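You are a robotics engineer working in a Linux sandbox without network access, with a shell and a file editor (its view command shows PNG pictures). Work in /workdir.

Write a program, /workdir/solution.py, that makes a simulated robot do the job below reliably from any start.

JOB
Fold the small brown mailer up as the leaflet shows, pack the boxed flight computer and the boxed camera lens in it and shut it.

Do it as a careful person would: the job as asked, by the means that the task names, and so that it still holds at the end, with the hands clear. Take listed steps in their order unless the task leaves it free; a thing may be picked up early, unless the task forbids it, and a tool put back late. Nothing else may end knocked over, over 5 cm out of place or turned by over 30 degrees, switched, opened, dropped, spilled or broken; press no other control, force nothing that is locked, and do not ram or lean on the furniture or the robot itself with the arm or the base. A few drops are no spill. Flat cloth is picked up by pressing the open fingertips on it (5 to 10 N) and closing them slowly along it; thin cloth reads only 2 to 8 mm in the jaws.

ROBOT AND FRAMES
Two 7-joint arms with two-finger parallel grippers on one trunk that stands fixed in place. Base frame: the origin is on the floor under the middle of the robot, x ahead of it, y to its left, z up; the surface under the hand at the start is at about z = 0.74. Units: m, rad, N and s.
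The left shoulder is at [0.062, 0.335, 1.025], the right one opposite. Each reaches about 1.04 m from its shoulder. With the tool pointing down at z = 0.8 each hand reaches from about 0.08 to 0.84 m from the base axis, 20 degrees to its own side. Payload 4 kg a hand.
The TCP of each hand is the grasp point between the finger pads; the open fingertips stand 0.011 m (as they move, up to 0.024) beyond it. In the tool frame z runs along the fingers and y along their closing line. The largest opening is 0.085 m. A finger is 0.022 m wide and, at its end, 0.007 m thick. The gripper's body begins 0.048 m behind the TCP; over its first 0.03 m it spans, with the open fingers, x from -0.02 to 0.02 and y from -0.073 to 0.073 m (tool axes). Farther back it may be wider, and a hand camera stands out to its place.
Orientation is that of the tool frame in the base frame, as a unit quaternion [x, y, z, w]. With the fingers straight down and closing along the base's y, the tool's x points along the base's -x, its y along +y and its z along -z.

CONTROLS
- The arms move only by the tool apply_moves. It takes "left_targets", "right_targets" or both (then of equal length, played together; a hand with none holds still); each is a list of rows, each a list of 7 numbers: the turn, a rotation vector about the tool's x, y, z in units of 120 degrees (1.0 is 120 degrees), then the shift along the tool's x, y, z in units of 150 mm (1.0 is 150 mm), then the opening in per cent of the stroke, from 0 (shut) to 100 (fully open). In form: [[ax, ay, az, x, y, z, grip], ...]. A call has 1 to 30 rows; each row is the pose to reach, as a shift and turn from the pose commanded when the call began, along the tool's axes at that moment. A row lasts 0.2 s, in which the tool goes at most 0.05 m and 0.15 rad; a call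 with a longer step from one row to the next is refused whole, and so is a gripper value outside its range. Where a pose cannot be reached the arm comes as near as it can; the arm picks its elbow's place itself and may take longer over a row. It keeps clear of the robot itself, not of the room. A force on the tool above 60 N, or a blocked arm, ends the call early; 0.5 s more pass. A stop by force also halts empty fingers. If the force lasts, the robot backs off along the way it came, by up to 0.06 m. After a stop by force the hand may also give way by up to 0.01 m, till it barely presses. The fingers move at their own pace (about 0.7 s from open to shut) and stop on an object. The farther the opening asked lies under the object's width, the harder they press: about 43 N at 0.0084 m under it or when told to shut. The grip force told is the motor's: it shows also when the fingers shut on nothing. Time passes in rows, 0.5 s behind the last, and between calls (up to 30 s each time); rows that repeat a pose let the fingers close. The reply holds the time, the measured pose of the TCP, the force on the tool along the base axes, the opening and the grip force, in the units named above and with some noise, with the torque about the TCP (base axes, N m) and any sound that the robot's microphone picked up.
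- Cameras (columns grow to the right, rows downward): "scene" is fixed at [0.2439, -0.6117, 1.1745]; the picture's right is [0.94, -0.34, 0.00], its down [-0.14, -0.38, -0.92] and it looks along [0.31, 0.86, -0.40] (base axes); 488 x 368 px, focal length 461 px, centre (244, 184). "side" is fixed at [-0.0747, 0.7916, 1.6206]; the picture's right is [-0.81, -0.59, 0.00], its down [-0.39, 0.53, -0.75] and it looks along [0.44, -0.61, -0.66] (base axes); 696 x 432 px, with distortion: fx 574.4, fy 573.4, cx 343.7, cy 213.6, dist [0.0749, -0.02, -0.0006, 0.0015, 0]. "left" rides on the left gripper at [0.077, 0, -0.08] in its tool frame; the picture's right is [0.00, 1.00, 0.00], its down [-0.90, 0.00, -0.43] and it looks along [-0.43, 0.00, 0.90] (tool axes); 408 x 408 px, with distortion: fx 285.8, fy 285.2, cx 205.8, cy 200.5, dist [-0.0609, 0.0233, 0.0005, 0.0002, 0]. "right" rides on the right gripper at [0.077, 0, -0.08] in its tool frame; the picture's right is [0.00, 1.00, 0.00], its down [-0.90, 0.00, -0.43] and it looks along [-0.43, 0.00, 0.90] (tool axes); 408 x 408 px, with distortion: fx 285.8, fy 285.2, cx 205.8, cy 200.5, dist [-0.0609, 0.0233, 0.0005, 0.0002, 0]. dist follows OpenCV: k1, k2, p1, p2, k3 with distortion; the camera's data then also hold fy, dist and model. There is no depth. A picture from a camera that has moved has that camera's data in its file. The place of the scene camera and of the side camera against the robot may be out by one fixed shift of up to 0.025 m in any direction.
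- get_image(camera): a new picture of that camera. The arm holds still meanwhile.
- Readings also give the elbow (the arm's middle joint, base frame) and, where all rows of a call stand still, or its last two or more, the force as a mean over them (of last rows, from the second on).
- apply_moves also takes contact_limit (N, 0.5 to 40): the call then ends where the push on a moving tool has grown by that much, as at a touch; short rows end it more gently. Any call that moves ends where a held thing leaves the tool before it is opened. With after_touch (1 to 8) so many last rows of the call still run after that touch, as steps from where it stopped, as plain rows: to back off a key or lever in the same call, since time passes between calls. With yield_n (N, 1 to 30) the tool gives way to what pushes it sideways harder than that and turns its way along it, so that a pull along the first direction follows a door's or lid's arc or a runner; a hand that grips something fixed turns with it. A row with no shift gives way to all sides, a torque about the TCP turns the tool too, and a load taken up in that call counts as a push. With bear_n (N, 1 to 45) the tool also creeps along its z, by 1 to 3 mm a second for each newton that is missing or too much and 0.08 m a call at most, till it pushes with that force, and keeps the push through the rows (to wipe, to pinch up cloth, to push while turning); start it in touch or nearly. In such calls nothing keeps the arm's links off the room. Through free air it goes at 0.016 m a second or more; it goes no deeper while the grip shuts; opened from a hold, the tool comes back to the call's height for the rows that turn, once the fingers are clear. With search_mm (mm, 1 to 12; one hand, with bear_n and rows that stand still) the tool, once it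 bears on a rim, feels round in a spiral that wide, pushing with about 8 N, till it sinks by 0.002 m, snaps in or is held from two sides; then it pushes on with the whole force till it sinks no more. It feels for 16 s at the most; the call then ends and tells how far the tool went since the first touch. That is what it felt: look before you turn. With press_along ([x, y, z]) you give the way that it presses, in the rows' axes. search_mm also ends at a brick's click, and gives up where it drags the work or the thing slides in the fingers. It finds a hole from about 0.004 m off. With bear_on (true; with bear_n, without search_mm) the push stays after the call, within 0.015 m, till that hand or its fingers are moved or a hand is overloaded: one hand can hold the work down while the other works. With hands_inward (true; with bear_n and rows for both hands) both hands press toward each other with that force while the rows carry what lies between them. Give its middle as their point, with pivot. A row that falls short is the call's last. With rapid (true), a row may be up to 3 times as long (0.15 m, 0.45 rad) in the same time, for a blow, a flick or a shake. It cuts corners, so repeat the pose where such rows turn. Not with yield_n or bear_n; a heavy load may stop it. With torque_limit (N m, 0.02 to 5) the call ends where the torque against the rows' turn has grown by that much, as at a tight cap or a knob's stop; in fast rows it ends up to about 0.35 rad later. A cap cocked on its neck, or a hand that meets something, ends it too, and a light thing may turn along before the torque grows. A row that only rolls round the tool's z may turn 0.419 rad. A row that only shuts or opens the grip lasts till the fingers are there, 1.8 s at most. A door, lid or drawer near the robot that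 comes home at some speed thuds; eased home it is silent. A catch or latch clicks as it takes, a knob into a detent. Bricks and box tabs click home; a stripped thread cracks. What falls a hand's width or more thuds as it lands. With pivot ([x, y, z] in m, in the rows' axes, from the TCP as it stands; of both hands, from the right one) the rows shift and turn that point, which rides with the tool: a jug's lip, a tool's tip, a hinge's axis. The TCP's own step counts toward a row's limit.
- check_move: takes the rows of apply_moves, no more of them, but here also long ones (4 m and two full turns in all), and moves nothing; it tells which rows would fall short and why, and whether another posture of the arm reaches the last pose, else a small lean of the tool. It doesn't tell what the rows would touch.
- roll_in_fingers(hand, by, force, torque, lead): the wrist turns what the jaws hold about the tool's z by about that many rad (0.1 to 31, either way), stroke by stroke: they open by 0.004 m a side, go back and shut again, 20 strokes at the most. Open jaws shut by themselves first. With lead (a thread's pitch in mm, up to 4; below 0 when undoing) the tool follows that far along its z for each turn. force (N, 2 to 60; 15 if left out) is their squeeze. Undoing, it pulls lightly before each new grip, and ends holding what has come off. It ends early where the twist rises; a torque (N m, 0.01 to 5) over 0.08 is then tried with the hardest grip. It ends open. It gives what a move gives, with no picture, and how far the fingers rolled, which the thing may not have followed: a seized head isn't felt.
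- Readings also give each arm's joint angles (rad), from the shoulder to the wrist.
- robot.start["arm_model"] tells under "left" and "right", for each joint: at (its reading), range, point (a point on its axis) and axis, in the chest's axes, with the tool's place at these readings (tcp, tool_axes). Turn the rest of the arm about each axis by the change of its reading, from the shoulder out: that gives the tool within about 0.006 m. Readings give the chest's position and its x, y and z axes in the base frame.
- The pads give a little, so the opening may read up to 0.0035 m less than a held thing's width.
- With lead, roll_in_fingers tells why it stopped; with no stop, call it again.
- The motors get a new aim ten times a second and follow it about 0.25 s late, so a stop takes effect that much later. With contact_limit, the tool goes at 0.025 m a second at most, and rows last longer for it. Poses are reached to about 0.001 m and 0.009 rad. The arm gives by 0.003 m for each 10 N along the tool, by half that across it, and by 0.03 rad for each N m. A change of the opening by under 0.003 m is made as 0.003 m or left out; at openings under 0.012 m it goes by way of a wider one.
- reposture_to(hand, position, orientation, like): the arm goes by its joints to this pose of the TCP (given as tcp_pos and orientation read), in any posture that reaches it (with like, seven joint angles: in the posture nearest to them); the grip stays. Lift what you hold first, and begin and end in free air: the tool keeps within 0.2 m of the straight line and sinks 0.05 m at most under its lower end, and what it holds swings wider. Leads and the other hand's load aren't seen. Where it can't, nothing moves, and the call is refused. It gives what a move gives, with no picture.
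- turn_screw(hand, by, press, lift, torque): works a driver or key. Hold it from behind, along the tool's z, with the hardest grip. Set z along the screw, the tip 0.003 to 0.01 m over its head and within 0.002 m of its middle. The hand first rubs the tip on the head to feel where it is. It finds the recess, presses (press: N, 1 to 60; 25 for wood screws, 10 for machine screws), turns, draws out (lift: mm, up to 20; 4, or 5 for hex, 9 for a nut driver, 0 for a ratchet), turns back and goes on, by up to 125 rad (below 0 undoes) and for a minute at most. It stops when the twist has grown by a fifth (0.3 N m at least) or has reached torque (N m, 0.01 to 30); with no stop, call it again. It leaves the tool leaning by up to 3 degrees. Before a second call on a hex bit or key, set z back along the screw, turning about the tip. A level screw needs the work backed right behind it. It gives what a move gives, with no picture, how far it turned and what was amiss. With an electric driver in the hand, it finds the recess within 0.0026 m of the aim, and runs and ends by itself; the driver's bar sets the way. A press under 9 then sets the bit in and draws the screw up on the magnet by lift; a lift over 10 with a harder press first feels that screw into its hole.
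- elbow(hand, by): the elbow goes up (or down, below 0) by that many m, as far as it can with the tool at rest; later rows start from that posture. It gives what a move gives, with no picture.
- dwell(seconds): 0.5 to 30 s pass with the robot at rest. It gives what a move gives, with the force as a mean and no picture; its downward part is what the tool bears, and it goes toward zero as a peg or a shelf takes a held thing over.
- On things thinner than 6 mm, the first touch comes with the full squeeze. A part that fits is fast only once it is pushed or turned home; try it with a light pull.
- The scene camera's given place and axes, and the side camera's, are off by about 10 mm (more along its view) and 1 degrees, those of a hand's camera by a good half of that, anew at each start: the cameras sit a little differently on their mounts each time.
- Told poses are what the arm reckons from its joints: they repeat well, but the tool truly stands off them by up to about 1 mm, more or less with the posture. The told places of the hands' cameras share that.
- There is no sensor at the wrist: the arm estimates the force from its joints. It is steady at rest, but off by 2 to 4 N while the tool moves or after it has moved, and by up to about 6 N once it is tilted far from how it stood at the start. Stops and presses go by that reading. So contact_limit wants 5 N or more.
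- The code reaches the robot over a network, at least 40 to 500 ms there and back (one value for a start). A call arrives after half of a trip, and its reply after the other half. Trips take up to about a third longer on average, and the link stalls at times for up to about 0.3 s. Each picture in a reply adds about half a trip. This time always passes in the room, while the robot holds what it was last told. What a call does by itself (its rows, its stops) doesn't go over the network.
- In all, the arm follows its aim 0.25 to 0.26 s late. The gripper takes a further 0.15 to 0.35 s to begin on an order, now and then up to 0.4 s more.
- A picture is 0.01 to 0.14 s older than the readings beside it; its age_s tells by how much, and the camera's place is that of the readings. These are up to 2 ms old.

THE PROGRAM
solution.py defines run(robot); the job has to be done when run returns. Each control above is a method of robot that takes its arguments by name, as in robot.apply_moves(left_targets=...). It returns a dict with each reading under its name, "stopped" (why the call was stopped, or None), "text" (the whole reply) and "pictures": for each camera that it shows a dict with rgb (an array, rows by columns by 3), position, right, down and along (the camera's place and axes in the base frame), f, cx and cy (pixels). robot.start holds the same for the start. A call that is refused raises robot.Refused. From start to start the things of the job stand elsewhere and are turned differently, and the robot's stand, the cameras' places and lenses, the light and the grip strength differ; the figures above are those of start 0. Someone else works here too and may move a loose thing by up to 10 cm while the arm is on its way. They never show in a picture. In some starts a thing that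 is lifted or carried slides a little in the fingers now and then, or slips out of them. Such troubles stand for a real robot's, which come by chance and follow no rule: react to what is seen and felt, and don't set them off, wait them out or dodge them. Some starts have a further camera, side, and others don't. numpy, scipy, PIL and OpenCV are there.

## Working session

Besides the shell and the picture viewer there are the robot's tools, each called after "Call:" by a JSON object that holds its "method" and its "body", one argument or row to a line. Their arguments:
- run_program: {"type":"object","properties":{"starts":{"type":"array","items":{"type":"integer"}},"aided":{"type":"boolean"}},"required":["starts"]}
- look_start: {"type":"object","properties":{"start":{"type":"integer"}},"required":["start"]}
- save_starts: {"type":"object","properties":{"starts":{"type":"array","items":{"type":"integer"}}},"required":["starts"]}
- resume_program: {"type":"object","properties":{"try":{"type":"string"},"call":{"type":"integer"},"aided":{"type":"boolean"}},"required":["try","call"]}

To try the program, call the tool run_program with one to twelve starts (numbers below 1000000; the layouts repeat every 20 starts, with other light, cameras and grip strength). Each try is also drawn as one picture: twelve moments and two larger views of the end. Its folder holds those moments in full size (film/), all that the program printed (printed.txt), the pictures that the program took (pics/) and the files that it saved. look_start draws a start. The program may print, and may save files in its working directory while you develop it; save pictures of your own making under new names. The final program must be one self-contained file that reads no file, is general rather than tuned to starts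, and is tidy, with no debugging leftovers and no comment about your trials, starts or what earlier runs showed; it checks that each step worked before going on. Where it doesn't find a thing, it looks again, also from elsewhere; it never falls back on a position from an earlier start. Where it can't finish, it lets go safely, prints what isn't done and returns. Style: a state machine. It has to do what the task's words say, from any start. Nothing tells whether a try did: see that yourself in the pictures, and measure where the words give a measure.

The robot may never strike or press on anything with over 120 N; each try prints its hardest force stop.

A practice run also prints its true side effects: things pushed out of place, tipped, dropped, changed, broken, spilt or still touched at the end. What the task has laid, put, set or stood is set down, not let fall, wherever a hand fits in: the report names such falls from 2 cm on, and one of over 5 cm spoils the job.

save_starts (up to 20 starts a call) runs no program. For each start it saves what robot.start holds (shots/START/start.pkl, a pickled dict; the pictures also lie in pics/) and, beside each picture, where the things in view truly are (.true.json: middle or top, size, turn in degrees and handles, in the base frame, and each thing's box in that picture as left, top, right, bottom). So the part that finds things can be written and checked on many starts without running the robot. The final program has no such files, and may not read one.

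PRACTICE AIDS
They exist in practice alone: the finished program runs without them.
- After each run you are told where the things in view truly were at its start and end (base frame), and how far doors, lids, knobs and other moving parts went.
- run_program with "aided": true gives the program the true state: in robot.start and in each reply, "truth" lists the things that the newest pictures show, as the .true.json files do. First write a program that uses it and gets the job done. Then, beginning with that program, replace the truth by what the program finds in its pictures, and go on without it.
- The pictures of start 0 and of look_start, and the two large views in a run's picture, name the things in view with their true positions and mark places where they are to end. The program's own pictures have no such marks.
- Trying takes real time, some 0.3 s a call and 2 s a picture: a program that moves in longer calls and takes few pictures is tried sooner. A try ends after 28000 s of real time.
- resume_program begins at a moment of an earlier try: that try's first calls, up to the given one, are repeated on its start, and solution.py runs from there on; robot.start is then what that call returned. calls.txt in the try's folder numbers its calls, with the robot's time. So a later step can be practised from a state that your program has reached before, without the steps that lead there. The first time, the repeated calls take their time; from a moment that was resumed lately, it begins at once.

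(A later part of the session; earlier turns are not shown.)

```bash
cd /workdir; cat src/d_skills.py; cat dev/harness.py
```

```text
# ---------------------------------------------------------------- folding

class Folder:
    def key(self, side, u, v, z, bearing=0, lean=(0, 0), opening=0, at=(0, 0)):
        """A key given in the mailer's frame; at is the chosen fingertip point of the upright hand, in u and v."""
        x, y, yaw = self.mailer.place
        bearing, at_u, at_v = side * bearing, at[0], side * at[1]
        return np.array([*(x, y) + turned(yaw, [u, side * v]), z, bearing + yaw, *turned(yaw, [lean[0], side * lean[1]]),
                         opening, at_u * cos(bearing) + at_v * sin(bearing), at_u * sin(bearing) - at_v * cos(bearing)])

    def way(self, side, u, v, z):
        """A direction given in the mailer's frame."""
        return np.array([*turned(self.mailer.place[2], [u, side * v]), z])

    def park(self, side):
        hands = self.hands
        hands.move(side, raised(hands.key[side]), np.array([400, 380 * side, TRAVEL_Z, 0, 0, 0, STROKE, 0, 0]))

    def press_down(self, side, key, force=30, then=()):
        hands = self.hands
        hands.approach(side, [moved(key, (0, 0, 12)), key, *then][:1] + [key, *then])
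        if not hands.touch(side, (0, 0, -25)):
            raise StepFailed("nothing to press on")
        hands.bear(side, force, (0, 0, -1), stay=True)

    def let_go(self, side):
        self.hands.shift(side, (0, 0, 25), step=10)
        self.hands.settle(side)

    def crank(self, side, start, inward, radius, angle, then=()):
        hands = self.hands
        hands.approach(side, [moved(start, -5 * inward + (0, 0, 12)), start, *then])
        if not hands.touch(side, (0, 0, -25)):
            raise StepFailed("no table")
        hands.shift(side, 4 * inward + (0, 0, 0.3))
        hands.bear(side, 12, inward)
        self.log('push', side)

        def arc(a):
            return radius * (inward * (1 - cos(a)) + (0, 0, sin(a)))
        for a in range(0, angle, 15):
            rows = [moved(hands.key[side], arc(b) - arc(a)) for b in np.linspace(a, a + 15, 11)[1:]]
            hands.bear(side, 12, inward * cos(a + 7) - (0, 0, sin(a + 7)), rows)
            self.log('crank', side)
            if np.linalg.norm(hands.key[side][:3] - rows[-1][:3]) > 9:
                raise StepFailed("the finger slipped off the flap")

    def fold_end_flap(self, side, hinge, inward, length, most, lean=0):
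        """Folds the front wall or the tuck, hinged at u = hinge, to the angle most and lets it spring back."""
        hands = self.hands

        def finger(out, z, v):
            return self.key(side, hinge - inward * out, v, z, lean=(0, lean), at=(11 * inward, 6.5))

        def behind(angle, radius, v):
            return finger(radius * cos(angle) + 1.5 * sin(angle), 1.5 + radius * sin(angle) - 1.5 * cos(angle), v)
        near, far = -24, 28
        sweep = [behind(a, length - 13, far) for a in np.linspace(88, most, 12)]
        self.crank(side, behind(0, length, near), self.way(side, inward, 0, 0), length, 75, sweep)
        hands.move(side, behind(55, length + 4, near), behind(35, length + 9, near), step=6)
        hands.settle(side)
        self.log('released', side)
        hands.move(side, finger(length, 35, far), finger(length - 2, 11, far))
        hands.move(side, finger(0.87 * length, 11, far), finger(0.55 * length, 0.7 * length, far), *sweep, step=4)
        self.log('over', side)
        hands.move(side, *sweep[::-3], behind(50, length - 5, far), behind(45, length + 15, far), step=10)

    def crease_tuck(self, side):
        self.press_down(-side, self.key(-side, 150, 35, 5, bearing=90, lean=(0, 35)))
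        self.fold_end_flap(side, 210.1, -1, 53.9, 114, lean=15)
        self.let_go(-side)

    def lift_lid(self, side):
        hands = self.hands
        self.press_down(-side, self.key(-side, -10, 45, 5, bearing=90, lean=(0, 35)))

        def finger(angle, radius):
            return self.key(side, 51.4 + radius * cos(angle), 10, radius * sin(angle), lean=(0, 15), at=(-11, 6.5))
        arc = [finger(a, np.interp(a, [6, 15, 30, 50], [192, 184, 177, 175])) for a in range(6, 116, 5)]
        hands.approach(side, [finger(6, 200), *arc])
        for i in range(0, len(arc), 4):
            hands.move(side, *arc[i:i + 4], step=8)
            self.log('rise', side)
        hands.move(side, finger(90, 182), finger(75, 190), finger(55, 205), step=15)
        self.log('back', side)
        self.let_go(-side)

    def fold_front_wall(self, side):
        self.press_down(-side, self.key(-side, 35, 35, 5, bearing=90, lean=(0, 35)))
        self.fold_end_flap(side, -51.4, 1, 59.3, 153)
        self.park(side)
        self.let_go(-side)

    def hold_side_flap(self, side):
        self.press_down(side, self.key(side, 0, 162, 5, bearing=90, lean=(0, 25), opening=68))

    def fold_back_wall(self, side):
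        hands = self.hands
        self.hold_side_flap(-side)

        def finger(angle, radius, below=0, v=-40):
            return self.key(side, 51.4 + radius * cos(angle) + 1.5 * sin(angle), v,
                            radius * sin(angle) - 1.5 * cos(angle) + 1.5 - below, lean=(0, 15), at=(-11, 6.5))
        rise = [finger(a, 158, np.interp(a, [40, 85], [32, 12])) for a in range(40, 91, 5)]
        over = [finger(a, 145) for a in range(95, 141, 5)]
        down = [finger(125, 145), finger(116, 140), finger(112, 50, v=0)]
        press = [finger(a, 50, v=0) for a in range(117, 153, 5)]
        hands.approach(side, [*rise, *over, *down, *press])
        for part in (rise[:5], rise[5:], over, down, press):
            hands.move(side, *part, step=8)
            self.log('rise', side)
        hands.move(side, finger(118, 55), finger(100, 70), finger(85, 150), finger(70, 170), step=10)
        self.log('back', side)
"""Runs skills on the mock.  exec'd after the src parts."""
import sys,pickle,time; sys.path.insert(0,'/workdir/dev')
import mock as MK
MK.np.set_printoptions(suppress=True,linewidth=200)
for f in('a_head','b_motion','d_skills'): exec(open(f'/workdir/src/{f}.py').read())
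_S=pickle.load(open('/workdir/shots/0/start.pkl','rb'))
class ArmMock(MK.Mock):
    """adds least-norm joint tracking"""
    def setup(s):
        s.arms={h:Arm(_S['arm_model'][h],np.array(_S['chest position']),sd) for sd,h in HAND.items()}; s.worst={}
    def as_key(s,h,p,R):
        H=Hands.__new__(Hands); H.reading={h+'_orientation':Rotation.from_matrix(R).as_quat(),h+'_tcp_pos':p,h+'_grip_width':0}
        return H.measured_key(1 if h=='left' else -1)
    def track(s,h,p,R,n=3):
        q,c=s.arms[h].reach(s.S['q'+h][None],s.as_key(h,p,R),n); s.S['q'+h]=q[0]
        if c[0]>s.worst.get(h,(0,))[0]: s.worst[h]=(round(c[0],2),q[0].round(2))
    def reply(s,stopped=None):
        o=super().reply(stopped); o['arm_model']=_S['arm_model']; o['chest position']=_S['chest position']
        if not hasattr(s,'arms'):
            s.setup()
            for h in s.arms: s.S['q'+h]=np.array([0.1,0.1,0,2,0,1.1,0]); s.track(h,*s.S['cmd'][h],20)
        for h in s.arms: o[h+'_joint angles']=s.S['q'+h]
        return o
    def apply_moves(s,**kw):
        c0=dict(s.S['cmd']); o=super().apply_moves(**kw)
        for h in s.arms:
            if h+'_targets' in kw:
                if not o['stopped']:
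                    for r in np.array(kw[h+'_targets']): s.track(h,c0[h][0]+c0[h][1]@r[3:6]*0.15,c0[h][1]@rotation(r[:3]*120))
                s.track(h,*s.S['cmd'][h]); o[h+'_joint angles']=s.S['q'+h]
        return o
    def reposture_to(s,hand,position,orientation,like): print('   reposture',hand,np.round(like,2)); s.S['q'+hand]=np.array(like); return super().reposture_to(hand,position,orientation)
class Truth:
    def __init__(s,r): s.r=r; s.err=np.zeros(3); s.update()
    def update(s):
        p,R=s.r.body(); s.place=np.array([p[0]*1000,p[1]*1000,np.degrees(np.arctan2(R[1,0],R[0,0]))])+s.err; s.angle=s.r.angles()
class Dev(Folder):
    quiet=False
    def __init__(s,state=None,**kw):
        s.r=ArmMock(**kw)
        if state: s.r.load(pickle.load(open(f'/tmp/st_{state}.pkl','rb')))
        s.hands=Hands(s.r); s.mailer=Truth(s.r); s.p0=s.mailer.place.copy()
        s.hands.note=lambda sd,b,a: s.quiet or print(f'   approach {HAND[sd]} best {b:.2f} as is {a:.2f}')
    def press_down(s,side,*a,**k): s.holder=HAND[side]; super().press_down(side,*a,**k)
    def look(s): s.mailer.update()
    def save(s,n): pickle.dump(s.r.save(),open(f'/tmp/st_{n}.pkl','wb'))
    def log(s,tag,side=None,force=False):
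        if (s.quiet or tag in('push','crank')) and not force: return
        r=s.r; p,R=r.body(); t=''
        if side: k=moved(s.hands.key[side],s.hands.lag(side)); x,y,a=s.mailer.place; t=f"{np.r_[turned(-a,k[:2]-[x,y]),k[2]].round(1)} F{r.force(HAND[side]).round(1)} w{s.hands.opening(side):.1f}"
        print(f'[{len(r.frames)}] {tag}',t,'box',(np.array([p[0]*1000,p[1]*1000,np.degrees(np.arctan2(R[1,0],R[0,0]))])-s.mailer.place+s.mailer.err).round(1),f'tilt{np.degrees(np.arccos(min(1,R[2,2]))):.0f}',' '.join(f'{k}{v:.0f}' for k,v in r.angles().items() if abs(v)>1.5),r.d.eq_active if r.d.eq_active.any() else '')
        print('      ',' '.join(f"{a.replace('left','L').replace('right','R')}/{b.replace('left','L').replace('right','R')}:{f:.1f}" for (a,b),f in r.touch.items() if f>0.15 and not(f>10 and f<35 and getattr(s,'holder','#')+'.pad' in a+b))); r.touch={}
    def end(s): s.log('end',force=True); print('worst',s.r.worst,'time',round(s.r.d.time))

def go(state,steps,save=None,sheet=None,**kw):
    d=Dev(state,**kw); t=time.time()
    try:
        for f in steps:
            d.look(); f(d)
        if save: d.save(save)
    except StepFailed as e: print('FAILED',e)
    d.end(); print(f'{time.time()-t:.0f}s real')
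    return d
```

```bash
cd /workdir; cat dev/mock.py; cat dev/lib1.py; cat dev/show.py dev/ortho.py
```

```text
"""My own rough stand-in (mailer + two floating grippers), for designing motions."""
import numpy as np, mujoco, cv2, pickle, copy
from scipy.spatial.transform import Rotation as Rot
class Refused(Exception): pass
def rect(u0,u1,v0,v1): return [(u0,v0),(u1,v0),(u1,v1),(u0,v1)]
# name: parent, pivot(u,v), axis, crease length, polygons
PAN={'base':(None,(0,0),None,0,[rect(-51.4,51.4,-88.1,88.1)]),
 'fw':('base',(-51.4,0),(0,1,0),170,[rect(-110.7,-51.4,-84.8,-10),rect(-110.7,-51.4,10,84.8),rect(-101,-51.4,-10,10)]),
 'bw':('base',(51.4,0),(0,-1,0),170,[rect(51.4,110.6,-84.8,84.8)]),
 'l':('bw',(110.6,0),(0,-1,0),154,[rect(110.6,210.1,-77.2,77.2)]),
 't':('l',(210.1,0),(0,-1,0),144,[[(210.1,-72),(239,-72),(256.7,-64.7),(264,-47),(264,47),(256.7,64.7),(239,72),(210.1,72)]])}
for n,s in(('l',1),('r',-1)):
    m=lambda P:[(u,s*v) for u,v in P]
    ear=[(54.4,84.8),(54.4,128.7),(58.4,132.7),(92,132.7),(106.5,113),(109.5,84.8)]
    PAN[n+'fe']=('fw',(-80,s*84.8),(s,0,0),55,[m([(-u,v) for u,v in ear])])
    PAN[n+'be']=('bw',(80,s*84.8),(s,0,0),55,[m(ear)])
    PAN[n+'ow']=('base',(0,s*88.1),(s,0,0),106,[m(rect(-52.9,52.9,88.1,147.3))])
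    PAN[n+'wt']=(n+'ow',(0,s*147.3),(s,0,0),100,[m(rect(-50,50,147.3,154))])
    PAN[n+'iw']=(n+'wt',(0,s*154),(s,0,0),98,[m([(-49,154),(49,154),(46.4,210.8),(-46.4,210.8)])])
    PAN[n+'lw']=('l',(160,s*77.2),(s,0,0),90,[m([(113.6,77.2),(117.8,90),(123,99.3),(133,110.6),(143.5,118.8),(159,126.5),(188,126.5),(204,77.2)])])
HINGES=[n for n in PAN if n!='base']
def fmt(a): return ' '.join(f'{x:.6f}' for x in np.ravel(a))
def tipz(w): return -77.7+np.sqrt(57.5**2-(w/2-5.7)**2)+44.5
def linkage(w):
    zt=tipz(w); a=np.array([13.2,-77.7]); b=np.array([w/2+7.5,zt-44.5]); c=np.array([w/2+25.5,zt-51]); o=np.array([30.6,-83.7])
    t=np.interp(w,[0,20,40,60,85],[0.8,0.63,0.46,0.27,0]); d=o+np.array([31.5*np.cos(t)+3.7*np.sin(t),31.5*np.sin(t)-3.7*np.cos(t)])
    return (a,b),(c,d),(o,d)
def build(mu_pad,mu_card):
    meshes=[]
    def mesh(P,attr):
        n=f'm{len(meshes)}'; meshes.append(f'<mesh name="{n}" vertex="{fmt(np.array(P)/1000)}"/>'); return f'<geom type="mesh" mesh="{n}" {attr}/>'
    def body(n):
        par,pv,ax,L,polys=PAN[n]; pv=np.array(pv,float); s=f'<body name="{n}" pos="{fmt([*(pv-PAN[par][1])/1000,0]) if par else "0.4 0 0.7415"}">'
        s+=f'<joint name="{n}" axis="{fmt(ax)}" range="-178 178" armature="4e-6" damping="0.002" stiffness="0.5"/>' if par else '<freejoint name="box"/>'
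        for i,P in enumerate(polys):
            P=np.array(P)-pv; at=f'name="{n}#{i}" class="card"'
            if len(P)==4 and len(set(P[:,0].round(3)))==2 and len(set(P[:,1].round(3)))==2: s+=f'<geom type="box" pos="{fmt([*P.mean(0)/1000,0])}" size="{fmt([*np.ptp(P,axis=0)/2000,0.0015])}" {at}/>'
            else: s+=mesh([(*p,z) for p in P for z in(-1.5,1.5)],at)
        return s+''.join(body(k) for k in PAN if PAN[k][0]==n)+'</body>'
    def hand(h):
        g=lambda n:f'name="{h}.{n}" class="hand"'
        bx=lambda n,c,z,e='0 0 0':f'<geom type="box" pos="{fmt(np.array(c)/1000)}" size="{fmt(np.array(z)/1000)}" euler="{e}" {g(n)}/>'
        s=f'<body name="{h}" gravcomp="1"><inertial pos="0 0 0" mass="3" diaginertia=".03 .03 .03"/>'
        s+=''.join(f'<joint name="{h}{i}" type="slide" axis="{fmt(np.eye(3)[i])}" stiffness="3500" damping="200"/>' for i in range(3))
        s+=f'<joint name="{h}r" type="ball" stiffness="33" damping="2"/>'
        s+=mesh([(x,y,-48) for x in(-15,15) for y in(-18,18)]+[(x,y,-80) for x in(-15,15) for y in(-42,42)]+[(37.5*np.cos(a),37.5*np.sin(a),z) for a in np.arange(12)*np.pi/6 for z in(-103,-200)],g('palm'))
        s+=bx('plug',(-43,0,-101),(11,17,18))+bx('cam',(80,0,-96),(12.5,12.5,12.5),'0 -25 0')+bx('stalk',(53,0,-112),(19,5,4),'0 -25 0')+bx('vis',(59,0,-152),(23,45,13))
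        s+=f'<geom type="capsule" fromto="0 0 -0.225 0 0 -0.31" size="0.045" {g("wrist")}/>'
        for k,sg in(('p',1),('n',-1)):
            s+=bx('knuckle'+k,(0,0,0),(19.5,6,33))+bx('coupler'+k,(0,0,0),(13.5,5.5,29))+bx('driver'+k,(0,0,0),(13,6,20))
            s+=f'<body name="{h}{k}" gravcomp="1"><inertial pos="0 0 0" mass=".1" diaginertia="1e-4 1e-4 1e-4"/><joint name="{h}{k}y" type="slide" axis="0 {sg} 0" stiffness="14000" damping="80"/><joint name="{h}{k}z" type="slide" axis="0 0 1" stiffness="40000" damping="130"/>'
            s+=bx('pad'+k,(0,sg*3.25,-18.75),(11,3.25,18.75))
            s+=mesh([(x,sg*y,-6) for x in(-11,11) for y in(6.5,10)]+[(x,sg*y,z) for x in(-13.5,13.5) for y,z in((2,-42),(2,-49),(30,-47),(30,-55))],g('back'+k))+'</body>'
        return s+'</body>'
    W=body('base')+hand('left')+hand('right')
    for n,sz,col in(('blue',(36,26,8.5),'.1 .2 .9 1'),('red',(28,23,8.5),'.9 .1 .1 1')):
        W+=f'<body name="{n}" pos="0.4 {0.32 if n=="blue" else -0.32} 0.7486"><freejoint name="{n}"/><geom name="{n}" type="box" size="{fmt(np.array(sz)/1000)}" mass="0.04" class="card" rgba="{col}"/></body>'
    return f'''<mujoco><option timestep="0.001" tolerance="1e-7" integrator="implicitfast" cone="elliptic" impratio="40"><flag midphase="disable"/></option>
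<default><geom solref="0.003 1" solimp="0.99 0.999 0.001" margin="0"/><default class="card"><geom density="170" friction="{mu_card}" rgba=".8 .6 .4 1"/></default><default class="hand"><geom priority="2" friction="{mu_pad}" rgba=".45 .45 .5 1"/></default></default>
<asset>{''.join(meshes)}</asset><worldbody><geom name="table" type="plane" size="1 1 .1" pos="0 0 0.74" priority="1" friction="0.3" rgba=".9 .9 .8 1"/>{W}</worldbody>
<contact>{''.join(f'<exclude body1="{h}p" body2="{h}n"/>' for h in('left','right'))}</contact>
<equality>{''.join(f'<connect name="{n}" body1="{n}iw" body2="base" anchor="0 {s*0.058} 0" active="false" solref="0.01 1"/>' for n,s in(('l',1),('r',-1)))}</equality></mujoco>'''
class Mock:
    Refused=Refused
    def __init__(s,mu_pad=0.9,mu_card=0.4,x=0.4,y=0.0,yaw=0):
        s.m=m=mujoco.MjModel.from_xml_string(build(mu_pad,mu_card)); s.d=d=mujoco.MjData(m)
        s.hj=np.array([m.joint(n).id for n in HINGES]); s.hq=m.jnt_qposadr[s.hj]; s.My=np.array([PAN[n][3]*0.0012 for n in HINGES])
        for i in range(m.ngeom):
            if m.geom(i).name.split('.')[-1][:4] in('knuc','coup','driv'): m.geom_sameframe[i]=0
        s.S=dict(rest=np.zeros(len(HINGES)),work=np.zeros(len(HINGES)),cmd={},w={},wc={},bear={},peak=np.zeros(len(HINGES)))
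        d.qpos[:7]=[x,y,0.7415,np.cos(yaw/2),0,0,np.sin(yaw/2)]
        for h,yy in(('left',0.3),('right',-0.3)):
            s.S['w'][h]=s.S['wc'][h]=85.; s.put(h,np.array([0.35,yy,1.05]),np.diag([1.,-1,-1]))
        s.touch={}; s.frames=[]; s.advance(50); s.start=s.reply()
    def put(s,h,p,R):
        s.S['cmd'][h]=(p,R); s.aim(h,p,R); a=s.m.joint(h+'0').qposadr[0]; s.d.qpos[a:a+11]=s.m.qpos_spring[a:a+11]
    def aim(s,h,p,R):
        m=s.m; a=m.joint(h+'0').qposadr[0]; q=np.zeros(4); mujoco.mju_mat2Quat(q,np.ascontiguousarray(R).ravel()); w=s.S['w'][h]
        wa=s.width(h) if s.d.time>0 else w; zt=tipz(np.clip(wa,0,85))/1000
        m.qpos_spring[a:a+11]=[*p,*q,w/2000,zt,w/2000,zt]
        if abs(wa-s.S.get('shape'+h,-9))>0.3:
            s.S['shape'+h]=wa
            for k,sg in(('p',1),('n',-1)):
                for n,(A,B) in zip(('knuckle','coupler','driver'),linkage(np.clip(wa,0,85))):
                    g=m.geom(f'{h}.{n}{k}'); c=(A+B)/2000; g.pos[:]=[0,sg*c[0],c[1]]; t=np.arctan2(-sg*(B-A)[0],(B-A)[1]); g.quat[:]=[np.cos(t/2),np.sin(t/2),0,0]
    def width(s,h): a=s.m.joint(h+'0').qposadr[0]; return (s.d.qpos[a+7]+s.d.qpos[a+9])*1000
    def pose(s,h): b=s.d.body(h); return b.xpos.copy(),b.xmat.reshape(3,3).copy()
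    def force(s,h): a=s.m.joint(h+'0').dofadr[0]; return s.d.qfrc_constraint[a:a+3].copy()
    def advance(s,n=10):
        m,d,S=s.m,s.d,s.S
        for i in range(n//10):
            th=np.degrees(d.qpos[s.hq]); sb=np.interp(S['work'],[0,5.6,29,34,44,58,67,74,94],[15,16.4,31,37,46,57,63,67,68]); e=th-S['rest']; ex=np.sign(e)*np.maximum(abs(e)-sb,0)*0.5
            S['rest']+=ex; S['work']+=abs(ex); S['peak']=np.maximum(S['peak'],th); m.qpos_spring[s.hq]=np.radians(S['rest']); m.jnt_stiffness[s.hj]=s.My/np.radians(sb)
            mujoco.mj_step(m,d,10)
        for k,(n,sg) in enumerate((('l',1),('r',-1))):
            if not d.eq_active[k]:
                b,B=d.body(n+'iw'),d.body('base'); p=B.xmat.reshape(3,3).T@(b.xpos+b.xmat.reshape(3,3)@[0,sg*0.058,0]-B.xpos)
                if np.linalg.norm(p-[0,sg*0.0814,0.0012])<0.002: m.eq_data[k,3:6]=[0,sg*0.0814,0.0012]; d.eq_active[k]=1; s.sound='click'
    def contacts(s):
        f=np.zeros(6); out={}
        for i in range(s.d.ncon):
            c=s.d.contact[i]; mujoco.mj_contactForce(s.m,s.d,i,f); k=tuple(sorted(s.m.geom(g).name.split('#')[0] for g in c.geom))
            if f[0]>0.02 and not('table' in k and '.' not in k[0]+k[1]): out[k]=out.get(k,0)+f[0]
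        return out
    def reply(s,stopped=None):
        o=dict(stopped=stopped,text=getattr(s,'sound',''),clock=s.d.time,pictures={}); s.sound=''
        for h in('left','right'):
            p,R=s.pose(h); o.update({h+'_tcp_pos':list(p),h+'_orientation':list(Rot.from_matrix(R).as_quat()),h+'_force':s.force(h),h+'_moment':np.zeros(3),h+'_grip_width':s.width(h)/1000,h+'_grasp_force':0,h+'_joint angles':[0]*7})
        return o
    def angles(s): return dict(zip(HINGES,np.degrees(s.d.qpos[s.hq])))
    def body(s,n='base'):
        b=s.d.body(n); return b.xpos.copy(),b.xmat.reshape(3,3).copy()
    def apply_moves(s,left_targets=None,right_targets=None,contact_limit=None,bear_n=None,bear_on=False,press_along=None,**kw):
        S=s.S; T={h:np.array(t,float) for h,t in(('left',left_targets),('right',right_targets)) if t is not None}
        c0={h:S['cmd'][h] for h in T}; W={}; off={h:np.zeros(3) for h in T}; f0={h:s.force(h) for h in T}; stop=None
        for h,t in T.items():
            p0,R0=c0[h]; S['bear'].pop(h,None); assert 1<=len(t)<=30
            W[h]=[c0[h]]+[(p0+R0@r[3:6]*0.15,R0@Rot.from_rotvec(r[:3]*np.radians(120)).as_matrix()) for r in t]
            for a,b in zip(W[h],W[h][1:]):
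                if np.linalg.norm(a[0]-b[0])>0.0501 or Rot.from_matrix(a[1].T@b[1]).magnitude()>0.151: raise Refused('step too long')
        n=len(next(iter(T.values())))
        for i in range(n+2):
            j=min(i,n-1); K=20
            if contact_limit: K=max(20,int(max(np.linalg.norm(W[h][j+1][0]-W[h][j][0]) for h in T)/0.00025))if i<n else 20
            rv={h:Rot.from_matrix(W[h][j][1].T@W[h][j+1][1]).as_rotvec() for h in T}
            for k in range(1,K+1):
                for h in T:
                    x=k/K if i<n else 1; a,b=W[h][j],W[h][j+1]
                    if bear_n:
                        dr=c0[h][1]@(press_along if press_along is not None else [0,0,1]); dr/=np.linalg.norm(dr)
                        off[h]+=dr*np.clip((bear_n+s.force(h)@dr)*0.002,-0.02,0.02)*0.01
                    S['cmd'][h]=(a[0]+(b[0]-a[0])*x+off[h],a[1]@Rot.from_rotvec(rv[h]*x).as_matrix()); S['wc'][h]=T[h][j][6]*0.85
                    S['w'][h]=max(S['w'][h]+np.clip(S['wc'][h]-S['w'][h],-1.2,1.2),s.width(h)-6); s.aim(h,*S['cmd'][h])
                s.advance(10)
                if contact_limit and any(np.linalg.norm(s.force(h)-f0[h])>contact_limit for h in T): stop='touch'
                if any(np.linalg.norm(s.force(h))>60 for h in T): stop='force'
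                if stop: break
            for k,f in s.contacts().items(): s.touch[k]=max(s.touch.get(k,0),f)
            s.frames.append((s.d.qpos.copy(),s.m.geom_pos.copy(),s.m.geom_quat.copy()))
            if stop:
                for h in T: S['cmd'][h]=(s.pose(h)[0],S['cmd'][h][1]); s.aim(h,*S['cmd'][h])
                s.advance(200); break
        return s.reply(stop)
    def reposture_to(s,hand,position,orientation,like=None):
        s.put(hand,np.array(position),Rot.from_quat(orientation).as_matrix()); s.advance(50); return s.reply()
    def get_image(s,camera): return dict(pictures={camera:None})
    def save(s): return dict(S=copy.deepcopy(s.S),qpos=s.d.qpos.copy(),qs=s.m.qpos_spring.copy(),eq=s.d.eq_active.copy(),ed=s.m.eq_data.copy(),gp=s.m.geom_pos.copy(),gq=s.m.geom_quat.copy())
    def load(s,o):
        s.S=copy.deepcopy(o['S']); s.d.qpos[:]=o['qpos']; s.d.qvel[:]=0; s.m.qpos_spring[:]=o['qs']; s.d.eq_active[:]=o['eq']; s.m.eq_data[:]=o['ed']; s.m.geom_pos[:]=o['gp']; s.m.geom_quat[:]=o['gq']; s.advance(10); s.start=s.reply()
    def draw(s,frame,at,az,el,span=0.3,N=330):
        m=copy.copy(s.m); d=mujoco.MjData(m); d.qpos[:],m.geom_pos[:],m.geom_quat[:]=frame; mujoco.mj_kinematics(m,d)
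        az,el=np.radians([az,el]); f=-np.array([np.cos(el)*np.cos(az),np.cos(el)*np.sin(az),np.sin(el)]); r=np.cross(f,[0,0,1]); r/=np.linalg.norm(r); dn=np.cross(f,r)
        im=np.full((N,N,3),245,'u1'); zb=np.full((N,N),9.); ids=np.zeros((N,N),int); X,Y=np.meshgrid(np.arange(N),np.arange(N)); k=0
        from scipy.spatial import ConvexHull
        for g in range(1,m.ngeom):
            t=m.geom_type[g]; z=m.geom_size[g]
            if t==7: a=m.mesh_vertadr[m.geom_dataid[g]]; V=m.mesh_vert[a:a+m.mesh_vertnum[m.geom_dataid[g]]].astype(float)
            elif t==6: V=np.array([[x,y,w] for x in(-1,1) for y in(-1,1) for w in(-1,1)])*z
            else: V=np.array([[z[0]*np.cos(a),z[0]*np.sin(a),w*(z[1]+z[0])] for a in np.arange(8)*np.pi/4 for w in(-1,1)])
            V=V@d.geom_xmat[g].reshape(3,3).T+d.geom_xpos[g]-at; Q=np.c_[V@r,V@dn,V@f]*N/span+[N/2,N/2,0]; H=ConvexHull(Q)
            for tri,eq in zip(H.simplices,H.equations):
                if eq[2]>-1e-3: continue
                mk=np.zeros((N,N),'u1'); cv2.fillConvexPoly(mk,np.round(Q[tri,:2]*16).astype('i4'),1,shift=4); i=np.nonzero(mk)
                Z=np.clip(-(eq[0]*X[i]+eq[1]*Y[i]+eq[3])/eq[2],Q[tri,2].min(),Q[tri,2].max())*span/N; ok=Z<zb[i]; i=(i[0][ok],i[1][ok]); zb[i]=Z[ok]; ids[i]=g
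                im[i]=m.geom_rgba[g,2::-1]*255*(0.55+0.45*abs(eq[:3]@[0.3,0.5,0.81]))
        im[1:,1:][(ids[1:,1:]!=ids[:-1,1:])|(ids[1:,1:]!=ids[1:,:-1])]=30
        return im
    def sheet(s,views,n=6,rng=None,at=(0,0,50),span=0.3,path='/tmp/a.png',idx=None):
        a,b=rng or (0,len(s.frames)-1); idx=idx or np.linspace(a,b,n).astype(int); c=np.array([*s.frames[0][0][:2],0.74])+np.array(at)/1000; rows=[]
        for az,el in views:
            ims=[s.draw(s.frames[i],c,az,el,span,min(400,1800//len(idx))) for i in idx]
            for im,i in zip(ims,idx): cv2.putText(im,str(i),(3,14),0,0.5,(0,0,200),1)
            rows.append(np.hstack(ims))
        cv2.imwrite(path,np.vstack(rows))
import numpy as np, cv2, json, pickle, time
from scipy.spatial.transform import Rotation as Rot
DOWN=np.array([[-1,0,0],[0,1,0],[0,0,-1.]])
rad=np.radians
def Rz(a): return Rot.from_rotvec([0,0,a]).as_matrix()
def Rv(v): return Rot.from_rotvec(np.asarray(v,float)).as_matrix()
def unit(v): v=np.asarray(v,float); return v/np.linalg.norm(v)
def frame(z,x):
    z=unit(z); x=unit(np.asarray(x,float)-z*(z@np.asarray(x,float))); return np.column_stack([x,np.cross(z,x),z])
def tool(cam,lu=0,lv=0):
    """camera azimuth (deg), wrist leaning toward +u by lu and toward +v by lv (deg)"""
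    return Rv(rad([-lv,lu,0]))@frame([0,0,-1],[np.cos(rad(cam)),np.sin(rad(cam)),0])
def rod(a,t):
    K=np.array([[0,-a[2],a[1]],[a[2],0,-a[0]],[-a[1],a[0],0]]); return np.eye(3)+np.sin(t)*K+(1-np.cos(t))*K@K
class Arm:
    def __init__(s,m,chest):
        s.at=np.array(m['at']); s.ax=np.array([unit(a) for a in m['axis']]); s.pt=np.array(m['point'])+chest
        s.lo,s.hi=np.array(m['range']).T; s.tcp=np.array(m['tcp'])+chest; s.R=Rot.from_matrix(np.array(m['tool_axes']).T).as_matrix()
    def fk(s,q):
        R=np.eye(3); t=np.zeros(3); P=[]; A=[]
        for a,p,d in zip(s.ax,s.pt,q-s.at):
            P.append(R@p+t); A.append(R@a); R=R@rod(a,d); t=P[-1]-R@p
        return R@s.tcp+t,R@s.R,np.array(P),np.array(A)
    def cost(s,q):
        x=(2*q-s.lo-s.hi)/(s.hi-s.lo)
        return (x**8).sum()+0.15*q[2]**2+0.02*q[4]**2
    def solve(s,p,R,q,n=60):
        q=np.array(q,float)
        for i in range(n):
            pp,RR,P,A=s.fk(q); e=np.r_[p-pp,0.3*Rot.from_matrix(R@RR.T).as_rotvec()]
            J=np.vstack([np.cross(A,pp-P).T,0.3*A.T]); Ji=J.T@np.linalg.inv(J@J.T+1e-4*np.eye(6))
            g=np.array([(s.cost(q+1e-4*d)-s.cost(q))/1e-4 for d in np.eye(7)]) if i<n-6 else np.zeros(7)
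            d=Ji@e-(np.eye(7)-Ji@J)@np.clip(0.5*g,-0.1,0.1); q=np.clip(q+d*min(1,0.3/abs(d).max()),s.lo,s.hi)
        return q,np.linalg.norm(e)
    def ik(s,p,R):
        c=[s.solve(p,R,[0.5,0.6,0,1.4,0,1.3,r]) for r in(-2,0,2)]
        q,e=min(c,key=lambda c:s.cost(c[0])+1000*c[1]); return q if e<0.002 else None
class Bot:
    def __init__(s,robot,model=None):
        s.r=robot; s.last=robot.start; s.cmd={}; s.grip={}; s.T={}; s.log=[]
        for h in('left','right'):
            s.sync(h); s.grip[h]=min(100,s.last[h+'_grip_width']/0.085*100)
        s.take(robot.start)
        m=robot.start.get('arm_model') or ARM_MODEL
        s.arm={h:Arm(m[h],np.array([0,0,1.0248])) for h in('left','right')}
    def take(s,o):
        if 'left_tcp_pos' in o: s.last=o
        for t in o.get('truth') or []: s.T[t['name'].replace('small brown mailer','').strip()]=dict(t,clock=s.last['clock'])
        return o
    def ang(s): return {''.join(w[0] for w in n.split()):t['now'] for n,t in s.T.items() if 'now' in t and t['clock']==s.last['clock'] and abs(t['now'])>0.5}
    def meas(s,h): return np.array(s.last[h+'_tcp_pos'],float),Rot.from_quat(s.last[h+'_orientation']).as_matrix()
    def sync(s,h): s.cmd[h]=s.meas(h)
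    def row(s,h,p,R,g):
        p0,R0=s.cmd[h]
        return [*(Rot.from_matrix(R0.T@R).as_rotvec()/np.radians(120)),*(R0.T@(p-p0)/0.15),float(np.clip(g,0,100))]
    def extra(s):
        return ' | '.join(l for l in s.last['text'].split('\n') if not l.startswith(('left_','right_','chest','clock','truth','stops so far')) and 'joints allow' not in l)
    def play(s,paths,**kw):
        n=max(len(v) for v in paths.values())
        paths={h:v+[v[-1]]*(n-len(v)) for h,v in paths.items()}
        for i in range(0,n,30):
            a={h+'_targets':[s.row(h,*w) for w in v[i:i+30]] for h,v in paths.items()}
            s.take(s.r.apply_moves(**a,**kw))
            if s.extra() and 'as much as was asked' not in s.extra() and 'bear_n' not in kw: print('   >>',s.extra()[:300])
            for h,v in paths.items():
                w=v[i:i+30][-1]; s.cmd[h]=(w[0],w[1]); s.grip[h]=w[2]
                e=s.meas(h)[0]-w[0]
                if np.linalg.norm(e)>0.012 or 'bear_n' in kw:
                    s.sync(h)
                    if not s.last['stopped'] and 'bear_n' not in kw: print('   off',h,np.round(e*1000,1),s.last[h+'_joint angles'])
            if s.last['stopped']:
                for h in paths: s.sync(h)
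                break
        return s.last
    def line(s,a,b,g,step=0.04,turn=0.13):
        n=int(max(1,np.ceil(np.linalg.norm(b[0]-a[0])/step),np.ceil(Rot.from_matrix(a[1].T@b[1]).magnitude()/turn)))
        rv=Rot.from_matrix(a[1].T@b[1]).as_rotvec()
        return [(a[0]+(b[0]-a[0])*k/n,a[1]@Rv(rv*k/n),g) for k in range(1,n+1)]
    def go(s,h,p,R=None,g=None,step=0.04,**kw):
        R=s.cmd[h][1] if R is None else R; g=s.grip[h] if g is None else g
        return s.play({h:s.line(s.cmd[h],(np.array(p,float),R),g,step)},**kw)
    def posture(s,h,p,R):
        q=s.arm[h].ik(np.array(p),R); t=s.last['clock']
        s.take(s.r.reposture_to(hand=h,position=list(p),orientation=list(Rot.from_matrix(R).as_quat()),like=list(q))); s.cmd[h]=(np.array(p,float),R)
        print('posture',h,np.round(q,2),np.round(s.last[h+'_joint angles'],2),f"{s.last['clock']-t:.1f}s",np.round((s.meas(h)[0]-p)*1000,1))
    def shot(s,cam,name=None):
        o=s.take(s.r.get_image(camera=cam)); pic=o['pictures'][cam]
        if name: pickle.dump(pic,open(name+'.pkl','wb'))
        return pic
    def box(s):
        T=s.T; c=np.array(T['']['centre'],float); c[2]=0.74
        d=np.array(T['left outer wall']['pivot'])-T['right outer wall']['pivot']; d[2]=0
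        v=unit(d); return c,np.column_stack([[v[1],-v[0],0],v,[0,0,1]])
ARM_MODEL={'left': {'at': [0.46007, 0.43476, 0.9793, 1.37026, -0.35779, 1.52175, -2.65046], 'range': [[-3.05433, 3.05433], [-2.19911, 2.19911], [-3.05433, 3.05433], [0.03491, 2.53073], [-3.05433, 3.05433], [-2.04204, 2.04204], [-3.05433, 3.05433]], 'point': [[0.06, 0.33, -0.1284], [0.0624, 0.3348, 0.0], [0.1446, 0.3012, 0.1908], [0.2267, 0.2565, 0.3794], [0.413, 0.3495, 0.3668], [0.5063, 0.3993, 0.3616], [0.5064, 0.3991, 0.1941]], 'axis': [[0.0, 0.0, -1.0], [0.444, 0.896, 0.0], [0.3774, -0.187, 0.907], [-0.427, 0.8339, 0.3497], [0.8804, 0.4716, -0.0495], [-0.4721, 0.8815, -0.0001], [-0.0003, -0.0003, -1.0]], 'slides': [False, False, False, False, False, False, False], 'tcp': [0.5063, 0.399, 0.0521], 'tool_axes': [[-1.0, -0.0006, 0.0003], [-0.0006, 1.0, -0.0003], [-0.0003, -0.0003, -1.0]]}, 'right': {'at': [0.36076, 0.3913, -0.3187, 1.27653, 0.1199, 1.4933, 2.47505], 'range': [[-3.05433, 3.05433], [-2.19911, 2.19911], [-3.05433, 3.05433], [0.03491, 2.53073], [-3.05433, 3.05433], [-2.04204, 2.04204], [-3.05433, 3.05433]], 'point': [[0.06, -0.33, -0.1284], [0.0619, -0.335, 0.0], [0.1392, -0.3127, 0.1945], [0.2104, -0.2793, 0.3897], [0.3699, -0.1459, 0.3741], [0.4528, -0.0805, 0.3658], [0.4525, -0.0804, 0.1983]], 'axis': [[0.0, 0.0, 1.0], [-0.353, 0.9356, 0.0], [-0.3568, -0.1346, -0.9244], [-0.6063, 0.7862, 0.1195], [-0.7836, -0.6163, 0.0786], [-0.6181, 0.7861, 0.0002], [0.0011, 0.0005, 1.0]], 'slides': [False, False, False, False, False, False, False], 'tcp': [0.4523, -0.0805, 0.0563], 'tool_axes': [[-1.0, 0.0002, 0.0011], [0.0001, 1.0, -0.0005], [-0.0011, -0.0005, -1.0]]}}
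import sys,pickle,cv2,numpy as np,glob,os
# usage: show.py run names... [s=scale] [n=cols]
args=[a for a in sys.argv[1:] if '=' not in a]; kw=dict(a.split('=') for a in sys.argv[1:] if '=' in a)
run=sorted(glob.glob('/workdir/runs/*'))[-1] if args[0]=='last' else glob.glob(f'/workdir/runs/{args[0]}*')[0]
sc=float(kw.get('s',1.3)); n=int(kw.get('n',3)); ims=[]
for a in args[1:]:
    fs=sorted(glob.glob(f'{run}/{a}.pkl')+glob.glob(f'{run}/pics/{a}.png')+glob.glob(f'{run}/{a}.png'))
    for f in fs:
        im=pickle.load(open(f,'rb'))['rgb'][:,:,::-1] if f.endswith('pkl') else cv2.imread(f)
        if 'crop' in kw and im.shape[0]!=im.shape[1]:
            x0,y0,x1,y1=map(int,kw['crop'].split(',')); im=im[y0:y1,x0:x1]
        H=int(408*sc); im=cv2.resize(np.ascontiguousarray(im),(int(im.shape[1]*H/im.shape[0]),H),interpolation=cv2.INTER_CUBIC)
        cv2.putText(im,os.path.basename(f)[:-4],(4,18),0,0.6,(0,255,255),2); ims.append(im)
rows=[np.hstack(ims[i:i+n]) for i in range(0,len(ims),n)]; w=max(r.shape[1] for r in rows)
cv2.imwrite('/tmp/a.png',np.vstack([np.pad(r,((0,0),(0,w-r.shape[1]),(0,0))) for r in rows]))
import pickle,cv2,numpy as np
from scipy.spatial.transform import Rotation as Rot
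def proj(p,P):
    d=P-p['position']; x=d@p['right']/(d@p['along']); y=d@p['down']/(d@p['along'])
    k=p.get('dist',[0]*5); r=x*x+y*y; f=1+k[0]*r+k[1]*r*r+k[4]*r**3
    return np.stack([(x*f+2*k[2]*x*y+k[3]*(r+2*x*x))*p['f']+p['cx'],(y*f+k[2]*(r+2*y*y)+2*k[3]*x*y)*p.get('fy',p['f'])+p['cy']],-1)
def ortho(p,c,a,us,vs,z=0.743):
    M=Rot.from_rotvec([0,0,a]).as_matrix(); U,V=np.meshgrid(us,vs)
    P=np.stack([U/1000,V/1000,0*U],-1)@M.T+[c[0],c[1],z]
    m=proj(p,P).astype('f4')-0.5
    return cv2.remap(np.ascontiguousarray(p['rgb'][:,:,::-1]),m[...,0],m[...,1],cv2.INTER_CUBIC)
if __name__=='__main__':
    out=[]
    for n,(u0,u1,v0,v1) in (('top1',(-125,125,-225,-55)),('top4',(20,280,-140,10))):
        p=pickle.load(open(f'runs/002_start0/{n}.pkl','rb'))
        S=5; im=ortho(p,(0.451,0.124),np.radians(11.6),np.arange(u0,u0+260,1/S),np.arange(v0,v1,1/S))
        im=np.clip((im.astype(float)-130)*1.8+130,0,255).astype('u1')
        for u in range(-120,281,20):
            x=(u-u0)*S; cv2.putText(im,str(u),(x+2,12),0,0.4,(255,0,0),1)
            for v in range(-220,11,20): cv2.drawMarker(im,(x,(v-v0)*S),(255,0,0),0,7,1)
        for v in range(-220,11,20): cv2.putText(im,str(v),(2,(v-v0)*S-2),0,0.4,(255,0,0),1)
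        out.append(im)
    cv2.imwrite('/tmp/a.png',np.vstack(out))
```

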